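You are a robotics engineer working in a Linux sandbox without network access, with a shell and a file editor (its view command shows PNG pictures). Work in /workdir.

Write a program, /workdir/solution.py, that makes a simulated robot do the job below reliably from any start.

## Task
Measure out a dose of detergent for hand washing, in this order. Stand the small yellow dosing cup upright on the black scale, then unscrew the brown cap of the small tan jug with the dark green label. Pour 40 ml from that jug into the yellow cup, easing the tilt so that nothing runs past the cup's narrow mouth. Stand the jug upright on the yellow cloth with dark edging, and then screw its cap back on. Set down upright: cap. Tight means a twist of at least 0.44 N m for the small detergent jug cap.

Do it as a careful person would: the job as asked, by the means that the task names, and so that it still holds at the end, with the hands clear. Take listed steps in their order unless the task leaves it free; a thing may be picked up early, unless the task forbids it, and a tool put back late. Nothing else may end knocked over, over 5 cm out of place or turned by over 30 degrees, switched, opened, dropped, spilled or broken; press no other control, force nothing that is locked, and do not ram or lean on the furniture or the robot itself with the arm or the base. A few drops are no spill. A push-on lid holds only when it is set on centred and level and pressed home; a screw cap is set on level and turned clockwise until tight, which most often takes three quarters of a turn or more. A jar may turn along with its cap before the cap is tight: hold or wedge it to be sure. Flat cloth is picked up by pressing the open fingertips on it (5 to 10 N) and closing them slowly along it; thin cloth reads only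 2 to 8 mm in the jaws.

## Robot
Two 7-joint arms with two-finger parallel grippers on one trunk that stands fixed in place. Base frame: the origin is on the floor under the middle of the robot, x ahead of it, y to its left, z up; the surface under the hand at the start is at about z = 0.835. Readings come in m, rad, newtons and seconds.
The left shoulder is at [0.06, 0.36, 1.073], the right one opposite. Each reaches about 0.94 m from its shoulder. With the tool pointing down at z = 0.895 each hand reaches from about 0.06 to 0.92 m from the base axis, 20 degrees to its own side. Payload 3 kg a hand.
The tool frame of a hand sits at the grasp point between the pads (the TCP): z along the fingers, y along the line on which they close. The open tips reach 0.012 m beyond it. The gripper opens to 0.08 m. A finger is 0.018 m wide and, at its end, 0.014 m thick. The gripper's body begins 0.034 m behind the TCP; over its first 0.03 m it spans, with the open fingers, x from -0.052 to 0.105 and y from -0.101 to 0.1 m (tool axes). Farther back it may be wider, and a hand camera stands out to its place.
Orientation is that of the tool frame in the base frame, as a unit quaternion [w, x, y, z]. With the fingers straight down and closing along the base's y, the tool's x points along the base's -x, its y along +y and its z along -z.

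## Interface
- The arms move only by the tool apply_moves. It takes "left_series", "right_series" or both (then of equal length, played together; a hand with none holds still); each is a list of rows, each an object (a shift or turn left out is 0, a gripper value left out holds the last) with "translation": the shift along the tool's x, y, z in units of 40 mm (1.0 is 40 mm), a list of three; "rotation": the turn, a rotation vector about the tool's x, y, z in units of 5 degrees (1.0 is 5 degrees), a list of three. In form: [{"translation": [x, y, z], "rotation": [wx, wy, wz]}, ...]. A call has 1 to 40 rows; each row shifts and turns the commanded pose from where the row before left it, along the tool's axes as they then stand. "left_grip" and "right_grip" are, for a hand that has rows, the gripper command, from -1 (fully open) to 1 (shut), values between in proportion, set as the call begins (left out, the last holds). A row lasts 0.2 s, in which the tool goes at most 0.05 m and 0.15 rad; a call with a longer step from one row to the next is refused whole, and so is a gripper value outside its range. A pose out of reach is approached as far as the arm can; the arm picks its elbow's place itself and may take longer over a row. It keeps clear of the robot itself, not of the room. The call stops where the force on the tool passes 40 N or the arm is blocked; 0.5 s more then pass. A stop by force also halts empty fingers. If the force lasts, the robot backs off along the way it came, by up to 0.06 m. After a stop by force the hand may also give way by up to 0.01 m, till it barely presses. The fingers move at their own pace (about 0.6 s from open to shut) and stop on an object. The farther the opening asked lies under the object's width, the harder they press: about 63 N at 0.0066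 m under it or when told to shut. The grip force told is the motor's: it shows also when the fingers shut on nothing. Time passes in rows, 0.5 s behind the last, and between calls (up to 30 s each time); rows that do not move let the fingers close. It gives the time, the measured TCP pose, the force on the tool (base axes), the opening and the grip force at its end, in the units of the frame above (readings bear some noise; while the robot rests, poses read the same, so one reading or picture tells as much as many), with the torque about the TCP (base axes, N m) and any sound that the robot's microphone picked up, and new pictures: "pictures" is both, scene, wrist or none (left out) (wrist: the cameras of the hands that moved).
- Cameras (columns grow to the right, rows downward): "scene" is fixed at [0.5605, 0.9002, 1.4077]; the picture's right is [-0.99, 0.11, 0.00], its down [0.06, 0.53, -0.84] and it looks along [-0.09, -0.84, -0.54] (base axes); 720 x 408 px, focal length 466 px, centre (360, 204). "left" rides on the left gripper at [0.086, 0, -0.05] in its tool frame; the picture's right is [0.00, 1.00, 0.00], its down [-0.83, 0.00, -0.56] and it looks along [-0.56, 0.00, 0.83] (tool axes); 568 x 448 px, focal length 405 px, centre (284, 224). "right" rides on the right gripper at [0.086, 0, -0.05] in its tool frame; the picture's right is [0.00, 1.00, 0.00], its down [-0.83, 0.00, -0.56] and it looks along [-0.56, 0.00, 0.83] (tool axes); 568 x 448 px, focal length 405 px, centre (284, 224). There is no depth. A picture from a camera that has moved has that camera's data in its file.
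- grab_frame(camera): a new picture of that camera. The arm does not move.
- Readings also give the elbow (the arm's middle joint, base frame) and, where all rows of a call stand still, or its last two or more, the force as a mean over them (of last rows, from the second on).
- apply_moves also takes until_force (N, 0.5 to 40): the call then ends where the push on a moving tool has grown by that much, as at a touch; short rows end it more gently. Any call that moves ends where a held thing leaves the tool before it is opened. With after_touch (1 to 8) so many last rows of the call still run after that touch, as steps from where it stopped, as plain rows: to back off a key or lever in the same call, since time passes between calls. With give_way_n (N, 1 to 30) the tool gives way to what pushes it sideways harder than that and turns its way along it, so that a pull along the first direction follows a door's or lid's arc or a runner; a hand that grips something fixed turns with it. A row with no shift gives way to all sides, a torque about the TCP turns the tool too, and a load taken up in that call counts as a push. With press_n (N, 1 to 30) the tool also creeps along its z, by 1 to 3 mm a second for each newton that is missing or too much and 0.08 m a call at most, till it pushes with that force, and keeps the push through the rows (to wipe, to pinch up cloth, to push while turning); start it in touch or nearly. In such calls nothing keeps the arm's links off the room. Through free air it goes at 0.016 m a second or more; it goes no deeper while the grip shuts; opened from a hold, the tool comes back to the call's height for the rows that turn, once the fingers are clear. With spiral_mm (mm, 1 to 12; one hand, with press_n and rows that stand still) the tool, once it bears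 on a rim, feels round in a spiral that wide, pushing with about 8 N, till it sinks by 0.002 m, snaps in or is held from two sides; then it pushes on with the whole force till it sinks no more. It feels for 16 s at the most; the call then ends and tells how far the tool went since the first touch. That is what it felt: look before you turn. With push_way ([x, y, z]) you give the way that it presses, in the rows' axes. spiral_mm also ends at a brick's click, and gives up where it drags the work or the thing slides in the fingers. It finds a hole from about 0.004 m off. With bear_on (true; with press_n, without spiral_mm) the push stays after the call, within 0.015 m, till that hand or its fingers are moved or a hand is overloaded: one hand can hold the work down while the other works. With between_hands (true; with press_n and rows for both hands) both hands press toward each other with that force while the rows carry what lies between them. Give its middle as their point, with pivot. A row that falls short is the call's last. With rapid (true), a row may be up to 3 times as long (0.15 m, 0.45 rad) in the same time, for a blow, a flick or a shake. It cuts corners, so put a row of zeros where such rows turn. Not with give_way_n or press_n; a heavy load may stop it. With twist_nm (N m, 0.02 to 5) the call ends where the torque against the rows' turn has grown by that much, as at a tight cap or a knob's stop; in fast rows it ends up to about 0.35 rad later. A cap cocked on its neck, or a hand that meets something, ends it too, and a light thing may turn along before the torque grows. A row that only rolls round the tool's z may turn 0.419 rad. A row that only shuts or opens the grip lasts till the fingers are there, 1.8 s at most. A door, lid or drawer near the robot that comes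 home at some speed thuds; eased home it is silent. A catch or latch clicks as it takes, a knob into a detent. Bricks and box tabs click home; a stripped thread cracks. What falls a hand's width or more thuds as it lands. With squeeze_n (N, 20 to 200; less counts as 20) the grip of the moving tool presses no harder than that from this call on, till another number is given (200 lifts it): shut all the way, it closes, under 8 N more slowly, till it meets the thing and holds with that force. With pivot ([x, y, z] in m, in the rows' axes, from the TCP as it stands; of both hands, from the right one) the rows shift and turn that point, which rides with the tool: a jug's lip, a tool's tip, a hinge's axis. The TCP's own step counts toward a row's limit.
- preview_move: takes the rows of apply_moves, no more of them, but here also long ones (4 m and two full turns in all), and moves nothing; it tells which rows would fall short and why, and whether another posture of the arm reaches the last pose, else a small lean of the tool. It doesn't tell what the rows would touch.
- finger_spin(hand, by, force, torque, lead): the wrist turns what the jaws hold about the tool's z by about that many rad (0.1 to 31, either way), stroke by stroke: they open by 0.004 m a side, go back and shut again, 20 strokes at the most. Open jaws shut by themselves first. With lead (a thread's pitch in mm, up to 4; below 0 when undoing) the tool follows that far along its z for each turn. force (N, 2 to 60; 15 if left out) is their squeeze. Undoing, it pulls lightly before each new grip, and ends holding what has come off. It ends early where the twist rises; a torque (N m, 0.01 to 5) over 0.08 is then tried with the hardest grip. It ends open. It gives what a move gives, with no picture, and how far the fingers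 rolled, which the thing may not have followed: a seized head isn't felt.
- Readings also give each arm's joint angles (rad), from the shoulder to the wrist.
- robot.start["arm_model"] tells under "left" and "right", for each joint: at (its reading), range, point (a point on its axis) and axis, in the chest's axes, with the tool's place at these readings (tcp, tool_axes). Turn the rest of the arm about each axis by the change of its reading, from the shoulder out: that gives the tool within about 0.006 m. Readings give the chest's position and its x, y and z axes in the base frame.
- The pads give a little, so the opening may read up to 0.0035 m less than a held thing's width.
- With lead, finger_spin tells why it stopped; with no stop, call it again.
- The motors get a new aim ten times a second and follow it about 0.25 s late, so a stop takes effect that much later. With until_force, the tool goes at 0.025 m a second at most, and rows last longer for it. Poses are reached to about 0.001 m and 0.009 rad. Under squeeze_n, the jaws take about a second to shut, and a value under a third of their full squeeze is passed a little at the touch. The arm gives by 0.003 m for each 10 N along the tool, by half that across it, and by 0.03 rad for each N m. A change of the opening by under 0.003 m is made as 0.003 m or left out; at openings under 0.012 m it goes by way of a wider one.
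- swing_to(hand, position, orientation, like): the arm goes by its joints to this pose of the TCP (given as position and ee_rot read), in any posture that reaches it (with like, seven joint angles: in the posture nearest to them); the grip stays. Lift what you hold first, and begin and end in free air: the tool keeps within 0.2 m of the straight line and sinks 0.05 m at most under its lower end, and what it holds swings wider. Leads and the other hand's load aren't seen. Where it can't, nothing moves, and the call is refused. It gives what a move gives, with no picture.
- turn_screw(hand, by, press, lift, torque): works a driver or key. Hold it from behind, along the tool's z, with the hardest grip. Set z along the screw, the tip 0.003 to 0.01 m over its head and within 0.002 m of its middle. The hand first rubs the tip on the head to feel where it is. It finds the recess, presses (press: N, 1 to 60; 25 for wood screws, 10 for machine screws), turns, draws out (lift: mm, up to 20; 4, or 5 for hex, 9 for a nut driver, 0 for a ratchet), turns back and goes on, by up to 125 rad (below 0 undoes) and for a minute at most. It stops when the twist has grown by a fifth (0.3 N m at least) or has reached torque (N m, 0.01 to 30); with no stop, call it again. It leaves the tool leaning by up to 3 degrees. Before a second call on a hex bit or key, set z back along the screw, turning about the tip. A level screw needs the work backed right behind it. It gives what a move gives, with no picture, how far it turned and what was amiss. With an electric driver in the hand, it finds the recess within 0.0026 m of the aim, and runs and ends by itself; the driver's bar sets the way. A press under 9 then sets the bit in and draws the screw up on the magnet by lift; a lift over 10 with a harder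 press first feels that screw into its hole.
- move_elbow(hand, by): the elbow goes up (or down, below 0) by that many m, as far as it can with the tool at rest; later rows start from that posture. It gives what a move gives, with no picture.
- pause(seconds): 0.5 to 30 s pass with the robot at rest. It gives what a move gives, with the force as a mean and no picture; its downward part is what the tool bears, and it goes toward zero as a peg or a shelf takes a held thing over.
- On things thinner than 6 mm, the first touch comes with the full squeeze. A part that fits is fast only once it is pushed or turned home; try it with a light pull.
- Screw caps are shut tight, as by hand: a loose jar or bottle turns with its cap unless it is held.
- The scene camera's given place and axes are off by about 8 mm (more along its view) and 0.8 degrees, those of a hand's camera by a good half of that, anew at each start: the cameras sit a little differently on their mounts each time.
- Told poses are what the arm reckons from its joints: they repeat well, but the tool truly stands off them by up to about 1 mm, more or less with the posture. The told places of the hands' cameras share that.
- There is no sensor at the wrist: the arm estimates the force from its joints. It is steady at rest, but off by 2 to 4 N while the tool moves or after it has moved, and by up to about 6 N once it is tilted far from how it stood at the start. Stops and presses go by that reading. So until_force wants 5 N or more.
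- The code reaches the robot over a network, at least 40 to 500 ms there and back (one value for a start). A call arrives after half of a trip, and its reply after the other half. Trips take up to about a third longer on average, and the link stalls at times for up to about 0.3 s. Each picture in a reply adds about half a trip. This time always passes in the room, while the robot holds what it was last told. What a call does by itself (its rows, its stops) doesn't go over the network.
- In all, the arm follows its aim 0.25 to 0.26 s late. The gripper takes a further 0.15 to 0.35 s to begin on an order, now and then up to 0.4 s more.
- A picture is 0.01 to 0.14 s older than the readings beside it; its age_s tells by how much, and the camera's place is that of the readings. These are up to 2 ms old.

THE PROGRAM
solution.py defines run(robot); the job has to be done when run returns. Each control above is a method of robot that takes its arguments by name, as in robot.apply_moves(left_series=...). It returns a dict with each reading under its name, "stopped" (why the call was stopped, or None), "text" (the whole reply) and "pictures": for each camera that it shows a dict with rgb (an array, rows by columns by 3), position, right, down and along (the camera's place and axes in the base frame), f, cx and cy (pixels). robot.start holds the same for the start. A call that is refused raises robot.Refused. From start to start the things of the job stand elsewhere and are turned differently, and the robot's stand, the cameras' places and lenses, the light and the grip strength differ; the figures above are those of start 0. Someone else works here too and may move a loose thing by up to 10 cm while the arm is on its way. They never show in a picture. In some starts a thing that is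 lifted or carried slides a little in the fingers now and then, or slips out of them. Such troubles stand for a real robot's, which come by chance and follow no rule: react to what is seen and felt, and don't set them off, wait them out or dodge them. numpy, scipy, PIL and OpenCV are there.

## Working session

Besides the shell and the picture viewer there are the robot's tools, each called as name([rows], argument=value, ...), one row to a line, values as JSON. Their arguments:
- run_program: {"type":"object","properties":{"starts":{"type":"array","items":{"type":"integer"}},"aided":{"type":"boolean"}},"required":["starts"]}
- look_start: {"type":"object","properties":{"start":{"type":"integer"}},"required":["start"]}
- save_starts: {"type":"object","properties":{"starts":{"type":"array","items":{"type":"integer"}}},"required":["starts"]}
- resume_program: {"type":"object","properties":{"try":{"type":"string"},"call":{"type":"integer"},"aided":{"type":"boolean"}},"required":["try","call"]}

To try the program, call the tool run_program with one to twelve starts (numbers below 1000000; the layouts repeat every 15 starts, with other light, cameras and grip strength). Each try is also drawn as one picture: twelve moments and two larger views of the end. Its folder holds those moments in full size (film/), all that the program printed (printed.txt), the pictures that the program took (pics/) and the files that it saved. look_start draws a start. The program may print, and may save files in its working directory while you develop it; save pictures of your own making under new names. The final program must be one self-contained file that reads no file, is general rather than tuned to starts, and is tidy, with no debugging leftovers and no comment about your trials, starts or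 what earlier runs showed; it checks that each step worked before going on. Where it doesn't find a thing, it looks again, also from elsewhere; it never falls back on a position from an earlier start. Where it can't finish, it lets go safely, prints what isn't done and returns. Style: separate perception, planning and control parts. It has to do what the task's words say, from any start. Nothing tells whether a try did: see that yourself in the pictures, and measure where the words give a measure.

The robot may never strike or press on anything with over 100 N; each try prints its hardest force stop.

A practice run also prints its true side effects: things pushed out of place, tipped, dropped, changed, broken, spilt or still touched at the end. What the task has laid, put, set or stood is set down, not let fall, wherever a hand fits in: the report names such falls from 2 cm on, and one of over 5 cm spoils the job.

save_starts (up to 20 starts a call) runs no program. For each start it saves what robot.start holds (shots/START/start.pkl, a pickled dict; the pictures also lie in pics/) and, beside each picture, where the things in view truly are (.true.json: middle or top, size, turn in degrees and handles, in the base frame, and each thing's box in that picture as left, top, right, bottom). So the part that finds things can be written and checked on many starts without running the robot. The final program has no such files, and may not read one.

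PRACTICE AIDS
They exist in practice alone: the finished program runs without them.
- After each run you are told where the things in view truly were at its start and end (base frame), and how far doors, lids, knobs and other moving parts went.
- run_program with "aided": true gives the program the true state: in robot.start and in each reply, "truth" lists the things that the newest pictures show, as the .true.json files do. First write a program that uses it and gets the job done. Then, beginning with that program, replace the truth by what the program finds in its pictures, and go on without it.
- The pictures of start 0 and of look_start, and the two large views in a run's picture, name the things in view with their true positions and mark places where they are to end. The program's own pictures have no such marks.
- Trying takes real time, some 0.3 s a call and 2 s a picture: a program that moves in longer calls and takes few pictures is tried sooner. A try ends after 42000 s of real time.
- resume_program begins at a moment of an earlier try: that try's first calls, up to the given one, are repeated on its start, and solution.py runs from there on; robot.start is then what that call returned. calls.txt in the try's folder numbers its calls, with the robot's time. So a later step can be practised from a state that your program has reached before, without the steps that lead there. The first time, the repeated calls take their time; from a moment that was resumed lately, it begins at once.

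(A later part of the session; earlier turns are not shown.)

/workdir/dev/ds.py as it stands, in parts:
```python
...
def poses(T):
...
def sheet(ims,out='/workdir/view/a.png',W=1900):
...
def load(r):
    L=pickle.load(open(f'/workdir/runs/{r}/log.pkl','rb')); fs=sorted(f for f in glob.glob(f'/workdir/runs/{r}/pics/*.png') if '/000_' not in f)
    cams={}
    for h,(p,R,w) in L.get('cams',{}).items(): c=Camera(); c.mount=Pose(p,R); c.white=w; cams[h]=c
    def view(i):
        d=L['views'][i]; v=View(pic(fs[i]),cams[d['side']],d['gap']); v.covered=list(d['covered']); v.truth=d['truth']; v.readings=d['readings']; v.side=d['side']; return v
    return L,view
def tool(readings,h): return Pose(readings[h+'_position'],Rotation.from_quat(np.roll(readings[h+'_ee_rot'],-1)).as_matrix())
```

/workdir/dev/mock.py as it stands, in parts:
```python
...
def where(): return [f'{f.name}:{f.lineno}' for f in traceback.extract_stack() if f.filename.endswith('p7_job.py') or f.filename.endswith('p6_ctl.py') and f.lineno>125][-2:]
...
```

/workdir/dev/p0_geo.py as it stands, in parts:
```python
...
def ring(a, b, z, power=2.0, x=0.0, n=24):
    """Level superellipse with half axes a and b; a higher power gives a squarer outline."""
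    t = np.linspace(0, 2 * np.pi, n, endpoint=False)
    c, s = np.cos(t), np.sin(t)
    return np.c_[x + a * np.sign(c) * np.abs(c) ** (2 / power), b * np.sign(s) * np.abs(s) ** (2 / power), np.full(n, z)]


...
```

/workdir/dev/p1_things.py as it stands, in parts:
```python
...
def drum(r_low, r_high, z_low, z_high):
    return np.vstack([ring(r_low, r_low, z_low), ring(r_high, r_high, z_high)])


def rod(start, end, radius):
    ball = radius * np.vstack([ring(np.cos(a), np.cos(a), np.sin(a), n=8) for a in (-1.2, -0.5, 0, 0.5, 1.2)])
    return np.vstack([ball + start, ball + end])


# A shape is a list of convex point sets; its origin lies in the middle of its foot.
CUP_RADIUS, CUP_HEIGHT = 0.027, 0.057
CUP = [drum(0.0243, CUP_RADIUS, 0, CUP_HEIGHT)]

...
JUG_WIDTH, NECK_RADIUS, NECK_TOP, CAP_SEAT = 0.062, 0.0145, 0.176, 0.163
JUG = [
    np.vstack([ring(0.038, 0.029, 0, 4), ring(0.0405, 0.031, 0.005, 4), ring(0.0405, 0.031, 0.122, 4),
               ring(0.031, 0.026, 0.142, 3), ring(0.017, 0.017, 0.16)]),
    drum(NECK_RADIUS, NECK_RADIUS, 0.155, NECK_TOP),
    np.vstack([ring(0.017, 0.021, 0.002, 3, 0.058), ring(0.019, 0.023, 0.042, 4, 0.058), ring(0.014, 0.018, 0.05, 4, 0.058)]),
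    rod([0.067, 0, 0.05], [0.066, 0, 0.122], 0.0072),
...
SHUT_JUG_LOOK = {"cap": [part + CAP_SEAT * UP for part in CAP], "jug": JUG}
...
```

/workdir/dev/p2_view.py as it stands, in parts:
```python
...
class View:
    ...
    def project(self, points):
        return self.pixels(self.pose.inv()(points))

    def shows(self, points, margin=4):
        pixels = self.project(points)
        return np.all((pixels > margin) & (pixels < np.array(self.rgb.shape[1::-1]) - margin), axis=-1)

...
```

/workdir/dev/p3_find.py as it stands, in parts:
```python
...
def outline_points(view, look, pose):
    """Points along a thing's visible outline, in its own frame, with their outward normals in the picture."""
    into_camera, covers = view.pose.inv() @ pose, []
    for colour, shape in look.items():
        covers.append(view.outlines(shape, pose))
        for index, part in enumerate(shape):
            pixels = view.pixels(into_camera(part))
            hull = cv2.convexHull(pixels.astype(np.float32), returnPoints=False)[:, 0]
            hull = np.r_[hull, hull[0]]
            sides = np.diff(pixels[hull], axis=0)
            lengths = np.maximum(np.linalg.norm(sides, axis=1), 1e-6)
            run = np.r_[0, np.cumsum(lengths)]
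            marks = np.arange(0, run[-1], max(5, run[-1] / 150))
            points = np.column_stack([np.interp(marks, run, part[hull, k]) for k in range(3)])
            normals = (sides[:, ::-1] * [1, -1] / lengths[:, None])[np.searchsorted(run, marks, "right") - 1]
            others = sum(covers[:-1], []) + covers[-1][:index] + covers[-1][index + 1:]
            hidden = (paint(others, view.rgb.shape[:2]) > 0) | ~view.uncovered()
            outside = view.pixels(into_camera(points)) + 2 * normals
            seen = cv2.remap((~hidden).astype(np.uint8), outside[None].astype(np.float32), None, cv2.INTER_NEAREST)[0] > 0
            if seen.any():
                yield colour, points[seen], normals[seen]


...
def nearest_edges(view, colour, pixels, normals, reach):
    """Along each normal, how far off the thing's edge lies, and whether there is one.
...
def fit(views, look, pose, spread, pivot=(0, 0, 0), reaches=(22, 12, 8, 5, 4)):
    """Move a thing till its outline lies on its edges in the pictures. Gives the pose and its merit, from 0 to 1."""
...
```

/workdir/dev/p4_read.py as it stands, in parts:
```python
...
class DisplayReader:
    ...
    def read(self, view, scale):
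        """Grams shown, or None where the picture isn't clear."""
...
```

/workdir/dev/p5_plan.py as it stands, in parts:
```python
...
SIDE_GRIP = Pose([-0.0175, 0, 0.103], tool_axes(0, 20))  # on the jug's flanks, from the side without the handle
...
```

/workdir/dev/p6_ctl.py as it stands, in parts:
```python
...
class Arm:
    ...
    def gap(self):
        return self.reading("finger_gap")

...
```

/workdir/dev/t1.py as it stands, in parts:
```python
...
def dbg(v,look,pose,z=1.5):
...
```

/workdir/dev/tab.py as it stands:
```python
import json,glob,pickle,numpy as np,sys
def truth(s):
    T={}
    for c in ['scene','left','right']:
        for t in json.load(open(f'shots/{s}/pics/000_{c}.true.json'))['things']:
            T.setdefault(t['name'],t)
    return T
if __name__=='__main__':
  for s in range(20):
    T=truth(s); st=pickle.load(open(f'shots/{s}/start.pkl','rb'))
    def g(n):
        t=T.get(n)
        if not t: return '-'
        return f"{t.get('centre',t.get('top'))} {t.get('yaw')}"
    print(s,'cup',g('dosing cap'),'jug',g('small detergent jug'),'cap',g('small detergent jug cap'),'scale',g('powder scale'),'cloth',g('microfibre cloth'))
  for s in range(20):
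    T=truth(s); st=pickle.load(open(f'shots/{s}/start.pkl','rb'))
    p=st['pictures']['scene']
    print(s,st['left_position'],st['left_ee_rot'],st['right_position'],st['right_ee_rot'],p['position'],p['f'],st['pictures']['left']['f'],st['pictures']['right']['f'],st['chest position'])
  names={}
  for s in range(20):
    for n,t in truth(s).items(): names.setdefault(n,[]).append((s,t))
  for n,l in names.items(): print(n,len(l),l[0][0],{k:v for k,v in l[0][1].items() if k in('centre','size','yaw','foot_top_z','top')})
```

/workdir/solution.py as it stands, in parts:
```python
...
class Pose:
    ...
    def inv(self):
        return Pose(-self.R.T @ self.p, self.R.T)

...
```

```bash
cd /workdir/dev; sed -i 's/CUP_RADIUS, CUP_HEIGHT = 0.027, 0.057/CUP_RADIUS, CUP_HEIGHT = 0.0278, 0.057/; s/drum(0.0243, CUP_RADIUS/drum(0.024, CUP_RADIUS/' p1_things.py
cat > shape2.py <<'EOF'
exec(open('/workdir/dev/ds.py').read())
from t1 import dbg
from scipy.optimize import least_squares
RUNS="013_start0 014_start2 014_start4 014_start13 014_start11 014_start1 014_start3".split()
def make(a):
    return [np.vstack([ring(a[0],a[1],0,4),ring(a[2],a[3],0.005,a[4]),ring(a[2],a[3],a[5],a[4]),ring(a[6],a[7],0.138,a[8]),ring(a[9],a[10],0.15,2.4),ring(a[11],a[11],0.16)]),
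     drum(a[12],a[12],0.155,a[13]),
     np.vstack([ring(a[14]-.002,a[15]-.002,0.001,3,a[16]),ring(a[14],a[15],0.008,3,a[16]),ring(a[14],a[15],a[17],3,a[16]),ring(a[14]-.005,a[15]-.005,a[17]+.008,3,a[16])]),
     rod([a[18],0,0.05],[a[19],0,a[20]],a[21]), rod([a[19],0,a[20]],[0.034,0,a[22]],a[21])]
a0=np.array([.038,.029,.0405,.031,4,.122,.034,.028,3,.025,.022,.017,.0145,.176,.019,.023,.058,.042,.067,.066,.122,.0072,.143]); sc=np.where(a0>1,0.5,.002)
data=[]
for r in RUNS:
    L,view=load(r); last=None
    for i,d in enumerate(L['views']):
        T=d['truth']; tn='small detergent jug'
        if tn not in T or T[tn]['tilt']>0: continue
        P=tool(d['readings'],d['side'])
        if last is not None and P.gap(last)[0]<0.01: continue
        last=P; v=view(i); o=poses(T); shut='cap' in o and abs(o['cap'].p[2]-o['jug'].p[2]-CAP_SEAT)<.003
        if v.shows(o['jug'](np.vstack(JUG))).mean()>0.7: data.append((v,o['jug'],shut))
# pouring views: pose from the left hand
for r in('014_start2','014_start13','014_start4','014_start3'):
    L,view=load(r)
    for i in(19,25,35):
        v=view(i); data.append((v,tool(v.readings,'left')@SIDE_GRIP.inv(),None))
print(len(data)); a=a0.copy()
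for it in range(4):
    shape=make(a); items=[]; ms=[]
    for v,pose,shut in data:
        look={'cap':SHUT_JUG_LOOK['cap'],'jug':shape} if shut else {'jug':shape}
        p,m=fit([v],look,pose,np.array([.0015,.0015,.001,0,0,.01]) if shut is not None else np.array([.003,.002,.003,.02,.03,.02]),pivot=SIDE_GRIP.p,reaches=(8,5,4)); ms.append(m)
        if m<0.3: continue
        for colour,points,normals in outline_points(v,look,p):
            if colour!='jug': continue
            px=v.project(p(points)); off,sharp=nearest_edges(v,colour,px,normals,5); depth=(v.pose.inv()@p)(points)[:,2]
            k=[k for k,part in enumerate(shape) if abs(np.median((v.project(p(part))@normals.T).max(0)-np.sum(px*normals,1)))<0.05]
            if k: items.append((v,p,k[0],normals[sharp],(np.sum(px*normals,1)+off)[sharp],depth[sharp]/v.f*1e3))
    def res(x):
        sh=make(a0+x*sc); return np.concatenate([((v.project(p(sh[k]))@n.T).max(0)-g)*s for v,p,k,n,g,s in items]+[x*2])
    x=least_squares(res,(a-a0)/sc,loss='cauchy',f_scale=0.7,max_nfev=8,diff_step=None).x; print(round(np.mean(ms),3),'rms',np.median(np.abs(res((a-a0)/sc))).round(3),np.median(np.abs(res(x))).round(3)); a=a0+x*sc
print(a.round(4).tolist())
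shape=make(a); ims=[]
for v,pose,shut in data[::6]:
    look={'cap':SHUT_JUG_LOOK['cap'],'jug':shape} if shut else {'jug':shape}
    p,m=fit([v],look,pose,np.array([.003,.002,.003,.02,.03,.02]),pivot=SIDE_GRIP.p,reaches=(8,5,4)); ims.append(dbg(v,look,p,1.3)[0])
sheet(ims)
EOF
python3 shape2.py
```

```text
91
0.783 rms 0.781 0.509
0.853 rms 0.532 0.493
0.858 rms 0.52 0.506
0.854 rms 0.524 0.524
[0.0367, 0.0269, 0.0395, 0.0306, 4.0531, 0.1279, 0.0363, 0.0271, 3.227, 0.0279, 0.0211, 0.0161, 0.0136, 0.1761, 0.0205, 0.0262, 0.0542, 0.0475, 0.0701, 0.0633, 0.1312, 0.0068, 0.143]
```

View /workdir/view/a.png

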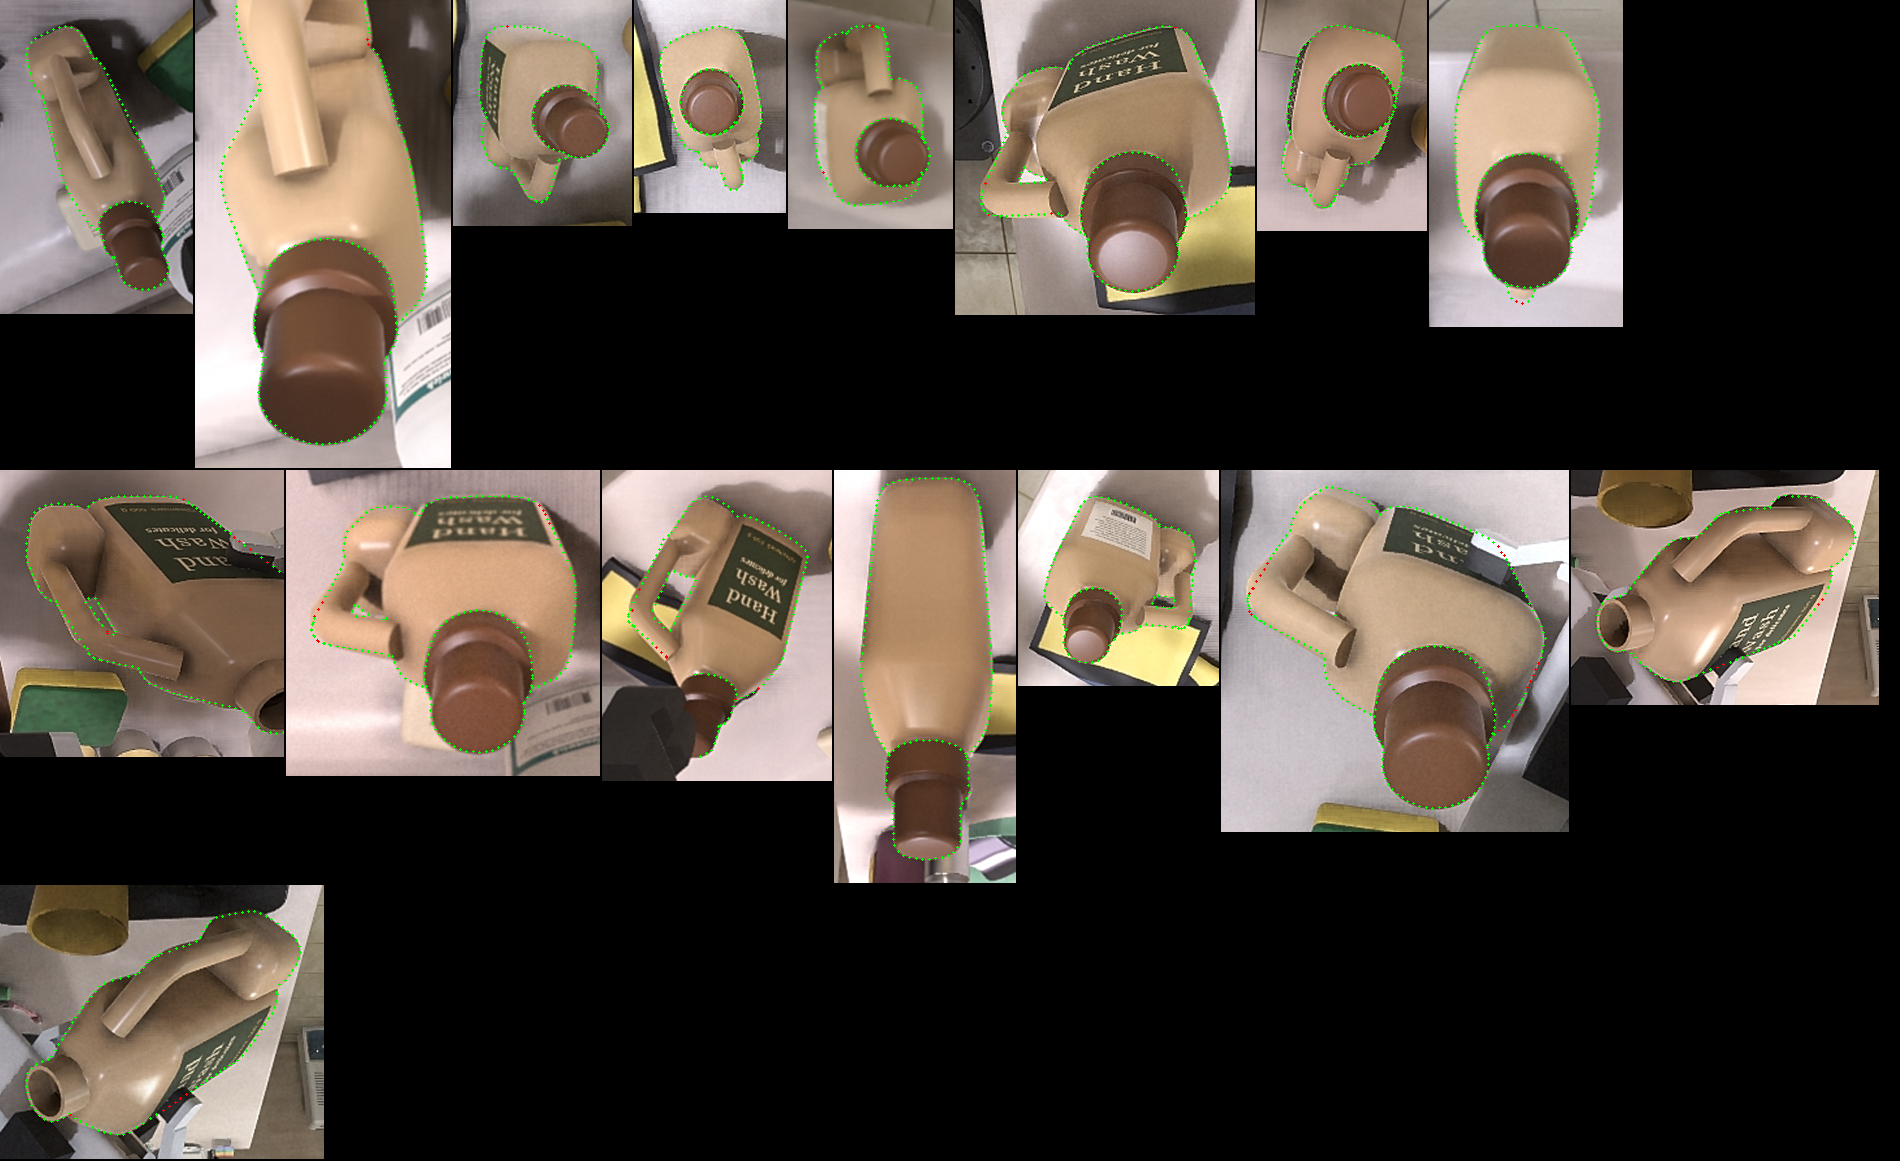

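```bash
cd /workdir/dev; python3 - <<'EOF'
s=open('shape2.py').read()
s=s.replace("rod([a[18],0,0.05],[a[19],0,a[20]],a[21]), rod([a[19],0,a[20]],[0.034,0,a[22]],a[21])]","rod([a[18],0,0.05],[a[19],0,a[20]],a[21]), rod([a[19],0,a[20]],[a[23],0,a[24]],a[21]), rod([a[23],0,a[24]],[0.034,0,a[22]],a[21])]")
s=s.replace("a0=np.array([.038,.029,.0405,.031,4,.122,.034,.028,3,.025,.022,.017,.0145,.176,.019,.023,.058,.042,.067,.066,.122,.0072,.143])","a0=np.array([0.0367, 0.0269, 0.0395, 0.0306, 4.0, 0.1279, 0.0363, 0.0271, 3.227, 0.0279, 0.0211, 0.0161, 0.0136, 0.1761, 0.0205, 0.0262, 0.0542, 0.0475, 0.068, 0.068, 0.108, 0.0068, 0.143,.06,.132])")
s=s.replace("range(4)","range(3)")
open('shape2.py','w').write(s)
EOF
python3 shape2.py
```

```text
91
0.86 rms 0.527 0.461
0.87 rms 0.474 0.446
0.866 rms 0.459 0.463
[0.0365, 0.0265, 0.0395, 0.0306, 4.0427, 0.1279, 0.0364, 0.0271, 3.287, 0.0289, 0.021, 0.0156, 0.0136, 0.1761, 0.0205, 0.0262, 0.0541, 0.0478, 0.0679, 0.0659, 0.1234, 0.007, 0.1373, 0.0556, 0.1371]
```

```bash
cd /workdir/dev; ls -la; wc -l p*.py
```

```text
total 208
drwxr-xr-x 2 agent agent  4096 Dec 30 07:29 .
drwxr-xr-x 8 agent agent  4096 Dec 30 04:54 ..
-rwxr-xr-x 1 agent agent   269 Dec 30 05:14 build.sh
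-rw-r--r-- 1 agent agent   807 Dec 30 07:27 c1.py
-rw-r--r-- 1 agent agent  3442 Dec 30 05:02 cal.py
-rw-r--r-- 1 agent agent  3262 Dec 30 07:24 ds.py
-rw-r--r-- 1 agent agent  1133 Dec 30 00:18 e1.py
-rw-r--r-- 1 agent agent  3161 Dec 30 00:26 e2.py
-rw-r--r-- 1 agent agent  1273 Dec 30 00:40 e3.py
-rw-r--r-- 1 agent agent   770 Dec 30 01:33 e4.py
-rw-r--r-- 1 agent agent  2005 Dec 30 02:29 e5.py
-rw-r--r-- 1 agent agent   563 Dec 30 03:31 e6.py
-rw-r--r-- 1 agent agent   559 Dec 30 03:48 e7.py
-rw-r--r-- 1 agent agent  1143 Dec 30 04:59 e8.py
-rw-r--r-- 1 agent agent  1697 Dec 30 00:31 geo.py
-rw-r--r-- 1 agent agent  1928 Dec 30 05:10 glyph.py
-rw-r--r-- 1 agent agent  3561 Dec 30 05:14 hook.py
-rw-r--r-- 1 agent agent   833 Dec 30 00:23 k1.py
-rw-r--r-- 1 agent agent  1252 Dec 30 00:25 k2.py
-rw-r--r-- 1 agent agent  1689 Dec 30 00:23 kin.py
-rw-r--r-- 1 agent agent   871 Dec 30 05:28 lg.py
-rw-r--r-- 1 agent agent  3897 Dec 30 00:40 lib0.py
-rw-r--r-- 1 agent agent  7581 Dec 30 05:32 mock.py
-rw-r--r-- 1 agent agent   747 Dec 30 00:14 mont.py
-rw-r--r-- 1 agent agent  2886 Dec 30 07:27 p0_geo.py
-rw-r--r-- 1 agent agent  3416 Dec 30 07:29 p1_things.py
-rw-r--r-- 1 agent agent  7807 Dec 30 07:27 p2_view.py
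-rw-r--r-- 1 agent agent  9049 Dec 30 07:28 p3_find.py
-rw-r--r-- 1 agent agent  5197 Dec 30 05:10 p4_read.py
-rw-r--r-- 1 agent agent  9060 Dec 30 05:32 p5_plan.py
-rw-r--r-- 1 agent agent 21008 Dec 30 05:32 p6_ctl.py
-rw-r--r-- 1 agent agent  1706 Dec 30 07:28 shape.py
-rw-r--r-- 1 agent agent  3189 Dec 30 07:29 shape2.py
-rw-r--r-- 1 agent agent  1207 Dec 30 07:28 t1.py
-rw-r--r-- 1 agent agent  1176 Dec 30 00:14 tab.py
-rw-r--r-- 1 agent agent  1327 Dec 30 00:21 viz.py
-rw-r--r-- 1 agent agent  1545 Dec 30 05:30 w1.py
-rw-r--r-- 1 agent agent  1482 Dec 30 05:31 w2.py
-rw-r--r-- 1 agent agent  1580 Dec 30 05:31 w3.py
   95 p0_geo.py
   64 p1_things.py
  159 p2_view.py
  166 p3_find.py
   70 p4_read.py
  187 p5_plan.py
  455 p6_ctl.py
 1196 total
```

```bash
cd /workdir/dev; cat p0_geo.py p1_things.py p2_*.py
```

```text
"""Measure out a dose of detergent: cup onto the scale, cap off, pour, jug onto the cloth, cap on.

The file has four parts: geometry, perception, planning and control.
Lengths are in metres and angles in degrees unless a name says otherwise.
"""
from functools import cached_property
from itertools import combinations, product

import cv2
import numpy as np
from scipy.optimize import least_squares
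from scipy.spatial import Delaunay, cKDTree
from scipy.spatial.transform import Rotation

# ============================================================================ geometry

UP = np.array([0.0, 0.0, 1.0])


class Pose:
    """A rigid placement: position p and rotation matrix R."""

    def __init__(self, p=(0, 0, 0), R=np.eye(3)):
        self.p, self.R = np.array(p, float), np.array(R, float)

    def __matmul__(self, other):
        return Pose(self.p + self.R @ other.p, self.R @ other.R)

    def __call__(self, points):
        return np.asarray(points) @ self.R.T + self.p

    def inv(self):
        return Pose(-self.R.T @ self.p, self.R.T)

    def shifted(self, by):
        return Pose(self.p + by, self.R)

    def raised(self, by):
        return self.shifted(by * UP)

    def at_height(self, z):
        return self.raised(z - self.p[2])

    def gap(self, other):
        """Distance and angle to another pose."""
        return np.linalg.norm(self.p - other.p), np.degrees(np.linalg.norm(log_rot(self.R.T @ other.R)))

    @property
    def yaw(self):
        return np.degrees(np.arctan2(self.R[1, 0], self.R[0, 0]))

    @property
    def lean(self):
        return np.degrees(np.arccos(np.clip(self.R[2, 2], -1, 1)))


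def exp_rot(vector_rad):
    return cv2.Rodrigues(np.array(vector_rad, float))[0]


def log_rot(R):
    return Rotation.from_matrix(R).as_rotvec()


def turn(axis, angle):
    return exp_rot(np.asarray(axis, float) * np.radians(angle))


def heading(angle):
    return np.array([np.cos(np.radians(angle)), np.sin(np.radians(angle)), 0.0])


def wrap(angle):
    return (angle + 180) % 360 - 180


def standing(xy, z, yaw=0.0):
    return Pose([xy[0], xy[1], z], turn(UP, yaw))


def tool_axes(azimuth, dip=90.0):
    """Fingers point along the azimuth, dipped below the level; the camera trails or hangs under them."""
    return turn(UP, azimuth) @ turn([0, 1, 0], dip - 90) @ np.diag([-1.0, 1.0, -1.0])


def ring(a, b, z, power=2.0, x=0.0, n=24):
    """Level superellipse with half axes a and b; a higher power gives a squarer outline."""
    t = np.linspace(0, 2 * np.pi, n, endpoint=False)
    c, s = np.cos(t), np.sin(t)
    return np.c_[x + a * np.sign(c) * np.abs(c) ** (2 / power), b * np.sign(s) * np.abs(s) ** (2 / power), np.full(n, z)]


def block(low, high, step=0.012):
    """Points that fill a box."""
    return np.array(list(product(*[np.linspace(a, b, max(2, int((b - a) / step) + 1)) for a, b in zip(low, high)])))


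# ---------------------------------------------------------------------------- what is known of robot and things

COUNTER_Z = 0.835
OPEN_GAP = 0.08
CAMERA_ON_TOOL = Pose([0.086, 0, -0.05], np.column_stack([[0, 1, 0], [-0.8269, 0, -0.5624], [-0.5624, 0, 0.8269]]))
PAD_MARKS = np.array([[-0.0051, 0.04, 0.0114], [0.0061, 0.05, 0.0111]])  # innermost and topmost point of a pad in the picture
FINGER = np.vstack([block([-0.01, -0.001, 0], [0.01, 0.018, 0.013], 1), block([-0.012, 0, -0.034], [0.012, 0.03, -0.012], 1)])


def drum(r_low, r_high, z_low, z_high):
    return np.vstack([ring(r_low, r_low, z_low), ring(r_high, r_high, z_high)])


def rod(start, end, radius):
    ball = radius * np.vstack([ring(np.cos(a), np.cos(a), np.sin(a), n=8) for a in (-1.2, -0.5, 0, 0.5, 1.2)])
    return np.vstack([ball + start, ball + end])


# A shape is a list of convex point sets; its origin lies in the middle of its foot.
CUP_RADIUS, CUP_HEIGHT = 0.0278, 0.057
CUP = [drum(0.024, CUP_RADIUS, 0, CUP_HEIGHT)]

CROWN_WIDTH, CAP_HEIGHT = 0.029, 0.042
CAP = [drum(0.0184, 0.0184, 0, 0.016), np.vstack([drum(0.0146, 0.0142, 0.016, 0.039), ring(0.012, 0.012, CAP_HEIGHT)])]

# The jug's z runs up through its neck and its x points to its handle.
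JUG_WIDTH, NECK_RADIUS, NECK_TOP, CAP_SEAT = 0.062, 0.0145, 0.176, 0.163
JUG = [
    np.vstack([ring(0.038, 0.029, 0, 4), ring(0.0405, 0.031, 0.005, 4), ring(0.0405, 0.031, 0.122, 4),
               ring(0.031, 0.026, 0.142, 3), ring(0.017, 0.017, 0.16)]),
    drum(NECK_RADIUS, NECK_RADIUS, 0.155, NECK_TOP),
    np.vstack([ring(0.017, 0.021, 0.002, 3, 0.058), ring(0.019, 0.023, 0.042, 4, 0.058), ring(0.014, 0.018, 0.05, 4, 0.058)]),
    rod([0.067, 0, 0.05], [0.066, 0, 0.122], 0.0072),
    rod([0.066, 0, 0.122], [0.034, 0, 0.143], 0.0072),
]
JUG_MIDDLE = 0.018  # of its footprint, from the neck's axis toward the handle

# The scale's origin lies under the middle of its display, and its x points to its pan.
SCALE_MIDDLE, SCALE_HALF, SCALE_HEIGHT = 0.085, np.array([0.11, 0.085]), 0.018
PAN_AT = np.array([0.103, 0, SCALE_HEIGHT])
DISPLAY_HALF = np.array([0.01275, 0.03075])
DISPLAY = [block([*-DISPLAY_HALF, SCALE_HEIGHT], [*DISPLAY_HALF, SCALE_HEIGHT], 1)]
SCALE = [np.vstack([ring(*SCALE_HALF, z, 12, SCALE_MIDDLE, n=40) for z in (0.003, SCALE_HEIGHT)])]

# How a thing looks: its shapes by colour, the foremost first.
CUP_LOOK = {"cup": CUP}
CAP_LOOK = {"cap": CAP}
OPEN_JUG_LOOK = {"jug": JUG}
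SHUT_JUG_LOOK = {"cap": [part + CAP_SEAT * UP for part in CAP], "jug": JUG}
SCALE_LOOK = {"display": DISPLAY, "black": SCALE}

# Colours as margins that must all be positive, from the roots of the white-balanced channels:
# r is red less green, y is green less blue and l is green.
COLOURS = {
    "cup": lambda r, y, l: [(r - 0.56) / 0.12, (y - 1.75) / 0.2],
    "cap": lambda r, y, l: [(r - 0.62) / 0.2, (r + 0.1 - y) / 0.15, (y - r + 1.0) / 0.2, (2.1 - r) / 0.15],
    "jug": lambda r, y, l: [(r - 0.52) / 0.12, (1.9 - y) / 0.2, (y - 0.6) / 0.2, (y - r) / 0.15],
    "label": lambda r, y, l: [(0.15 - r) / 0.1, (r + 0.8) / 0.1, (y - 0.5) / 0.15, (1.5 - y) / 0.15, (10 - l) / 0.7],
    "cloth": lambda r, y, l: [(0.42 - r) / 0.12, (r + 0.7) / 0.15, (y - 1.9) / 0.4],
    "display": lambda r, y, l: [(-0.2 - r) / 0.1, (r + 1.0) / 0.15, (0.9 - y) / 0.2, (l - 8) / 1.0],
    "black": lambda r, y, l: [(8.8 - l) / 1.0, (0.4 - np.abs(r)) / 0.1, (0.5 - np.abs(y)) / 0.15],
}


# ============================================================================ perception


class Camera:
    """A hand's camera: how it truly sits on its mount, and what colour it gives to the counter."""

    def __init__(self):
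        self.mount = Pose()
        self.white = np.ones(3)

    def calibrate(self, views):
        """Learn both from pictures of the same still scene that were taken with open jaws."""
        self.white = np.median([counter_colour(view.rgb) for view in views], axis=0)
        features = [sift_features(view) for view in views]
        pairs = [(views[i], views[j], *match_features(features[i], features[j])) for i, j in combinations(range(len(views)), 2)]
        weights = np.concatenate([pair[4] for pair in pairs])
        pads = pad_outline(views)
        spread = np.repeat([0.006, 0.008], 3)

        def ray_gaps():
            gaps, depths = [], []
            for first, second, a, b, _ in pairs:
                A, B = first.pose, second.pose
                a, b = a @ A.R.T, b @ B.R.T
                normal = np.cross(a, b)
                size = np.maximum(np.linalg.norm(normal, axis=1), 1e-6)
                gaps.append(normal @ (B.p - A.p) / size)
                depths.append(np.sum(np.cross(B.p - A.p, b) * normal, axis=1) / size**2)
            return np.concatenate(gaps), np.concatenate(depths)

        def misfit(x, used, noise):
            self.mount = Pose(x[:3], exp_rot(x[3:]))
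            into_camera = (CAMERA_ON_TOOL @ self.mount).inv()
            marks = [np.diag(views[0].pixels(into_camera(PAD_MARKS * [1, side, 1]))) - seen for side, seen in pads]
            return np.concatenate([(ray_gaps()[0] * weights)[used] / noise, x / spread, *np.repeat(marks, 4, axis=0) / 4])

        x, self.mount = np.zeros(6), Pose()
        for gate, noise in ((0.03, 0.004), (0.005, 0.0015), (0.0025, 0.001)):
            gaps, depths = ray_gaps()
            used = (np.abs(gaps) < gate) & (depths > 0.1) & (depths < 0.9)
            x = least_squares(misfit, x, loss="soft_l1", x_scale=spread, args=(used, noise)).x
            self.mount = Pose(x[:3], exp_rot(x[3:]))
        return used.sum() >= 40


def counter_colour(rgb):
    """Colour of the bright but not burnt-out half of a picture, scaled to a mean of one."""
    pixels = rgb[:320:4, ::4].reshape(-1, 3).astype(float)
    pixels = pixels[pixels.max(1) < 250]
    colour = np.median(pixels[pixels.min(1) >= np.percentile(pixels.min(1), 55)], axis=0)
    return colour / colour.mean()


def sift_features(view):
    points, descriptors = cv2.SIFT_create(contrastThreshold=0.015, enable_precise_upscale=True).detectAndCompute(
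        cv2.cvtColor(view.rgb, cv2.COLOR_RGB2GRAY), cv2.erode(view.uncovered().astype(np.uint8), np.ones((61, 61))))
    rays = view.rays_in_camera(np.array([point.pt for point in points]))
    return rays, np.sqrt(descriptors / descriptors.sum(1, keepdims=True)), np.array([point.size for point in points])


def match_features(a, b):
    """Rays to the features that two pictures share, and a weight that falls with the feature's size."""
    matches = [best for best, second in cv2.BFMatcher().knnMatch(a[1], b[1], k=2) if best.distance < 0.8 * second.distance]
    i, j = np.array([m.queryIdx for m in matches], int), np.array([m.trainIdx for m in matches], int)
    return a[0][i], b[0][j], 5 / np.maximum(5, np.maximum(a[2][i], b[2][j]))


def pad_outline(views):
    """Innermost column and top row of each black finger pad: the patches that are dark in every picture."""
    brightest = np.max([view.rgb.max(2) / np.percentile(view.rgb.max(2), 85) for view in views], axis=0)
    dark = cv2.morphologyEx((brightest < 0.55).astype(np.uint8), cv2.MORPH_OPEN, np.ones((5, 5)))
    dark[:280] = 0
    _, labels, stats, middles = cv2.connectedComponentsWithStats(dark)
    found = []
    for side in (-1, 1):
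        areas = stats[1:, cv2.CC_STAT_AREA] * (side * (middles[1:, 0] - dark.shape[1] / 2) > 0)
        if areas.size and areas.max() > 1500:
            rows, columns = np.nonzero(labels == 1 + areas.argmax())
            found.append((side, np.array([side * np.sort(side * columns)[15], np.sort(rows)[30]])))
    return found


class View:
    """One picture of a hand's camera."""

    def __init__(self, picture, camera, gap):
        self.rgb, self.f, self.camera = np.ascontiguousarray(picture["rgb"]), picture["f"], camera
        self.gap = gap
        self.covered = []  # outlines of things that are known to stand in front
        self.centre = np.array([picture["cx"], picture["cy"]]) - 0.5
        axes = np.column_stack([picture["right"], picture["down"], picture["along"]])
        self.told = Pose(picture["position"], Rotation.from_matrix(axes).as_matrix())
        self.maps = {}

    @property
    def pose(self):
        return self.told @ self.camera.mount

    def pixels(self, in_camera):
        return self.centre + self.f * in_camera[..., :2] / np.maximum(in_camera[..., 2:], 0.005)

    def project(self, points):
        return self.pixels(self.pose.inv()(points))

    def shows(self, points, margin=4):
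        pixels = self.project(points)
        return np.all((pixels > margin) & (pixels < np.array(self.rgb.shape[1::-1]) - margin), axis=-1)

    def rays_in_camera(self, pixels):
        rays = np.c_[(pixels - self.centre) / self.f, np.ones(len(pixels))]
        return rays / np.linalg.norm(rays, axis=1, keepdims=True)

    def sample(self, image, points):
        """The image's values at a grid of points in the room."""
        return cv2.remap(image, self.project(points).astype(np.float32), None, cv2.INTER_LINEAR)

    @cached_property
    def tones(self):
        """Red less green, green less blue, and green: of the roots of the white-balanced channels."""
        rgb = cv2.GaussianBlur(self.rgb.astype(np.float32), (0, 0), 0.9)
        red, green, blue = cv2.split(np.sqrt(rgb / self.camera.white.astype(np.float32)))
        return cv2.merge([red - green, green - blue, green])

    def likeness(self, colour):
        """Map from -1 (another colour) to 1 (this colour); 0 where the picture can't tell."""
        if colour not in self.maps:
            like = np.clip(np.min(COLOURS[colour](*cv2.split(self.tones)), axis=0), -1, 1)
            like[(self.rgb[..., 0] > 252) & (self.tones[..., 1] > 0.6) & (colour != "cloth")] = 0
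            like[self.rgb.min(2) > 240] = -1
            if colour == "jug":
                beside = cv2.dilate((like > 0.5).astype(np.uint8), np.ones((61, 61))) > 0
                like = np.where(beside, np.maximum(like, np.minimum(self.likeness("label"), 0.5)), like)
            contours, _ = cv2.findContours((like > 0).astype(np.uint8), cv2.RETR_EXTERNAL, cv2.CHAIN_APPROX_SIMPLE)
            enclosed = cv2.drawContours(np.zeros(like.shape, np.uint8), contours, -1, 1, cv2.FILLED) > 0
            like[enclosed] = np.maximum(like[enclosed], 0.2)
            self.maps[colour] = like
        return self.maps[colour] * self.uncovered()

    def outlines(self, shape, pose):
        into_camera = self.pose.inv() @ pose
        return [cv2.convexHull(self.pixels(into_camera(part)).astype(np.float32))[:, 0] for part in shape]

    def cover(self, shape, pose):
        """Disregard what lies behind this shape."""
        self.covered += self.outlines([part.mean(0) + 1.12 * (part - part.mean(0)) for part in shape], pose)

    def uncovered(self):
        finger = FINGER + [0, self.gap / 2, 0]
        fingers = self.outlines([finger, finger * [1, -1, 1]], self.told @ CAMERA_ON_TOOL.inv())
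        return paint(fingers + self.covered, self.rgb.shape[:2]) == 0


def paint(outlines, size):
    mask = np.zeros(size, np.uint8)
    for outline in outlines:
        cv2.fillConvexPoly(mask, np.round(outline * 16).astype(np.int32), 1, shift=4)
    return mask
```

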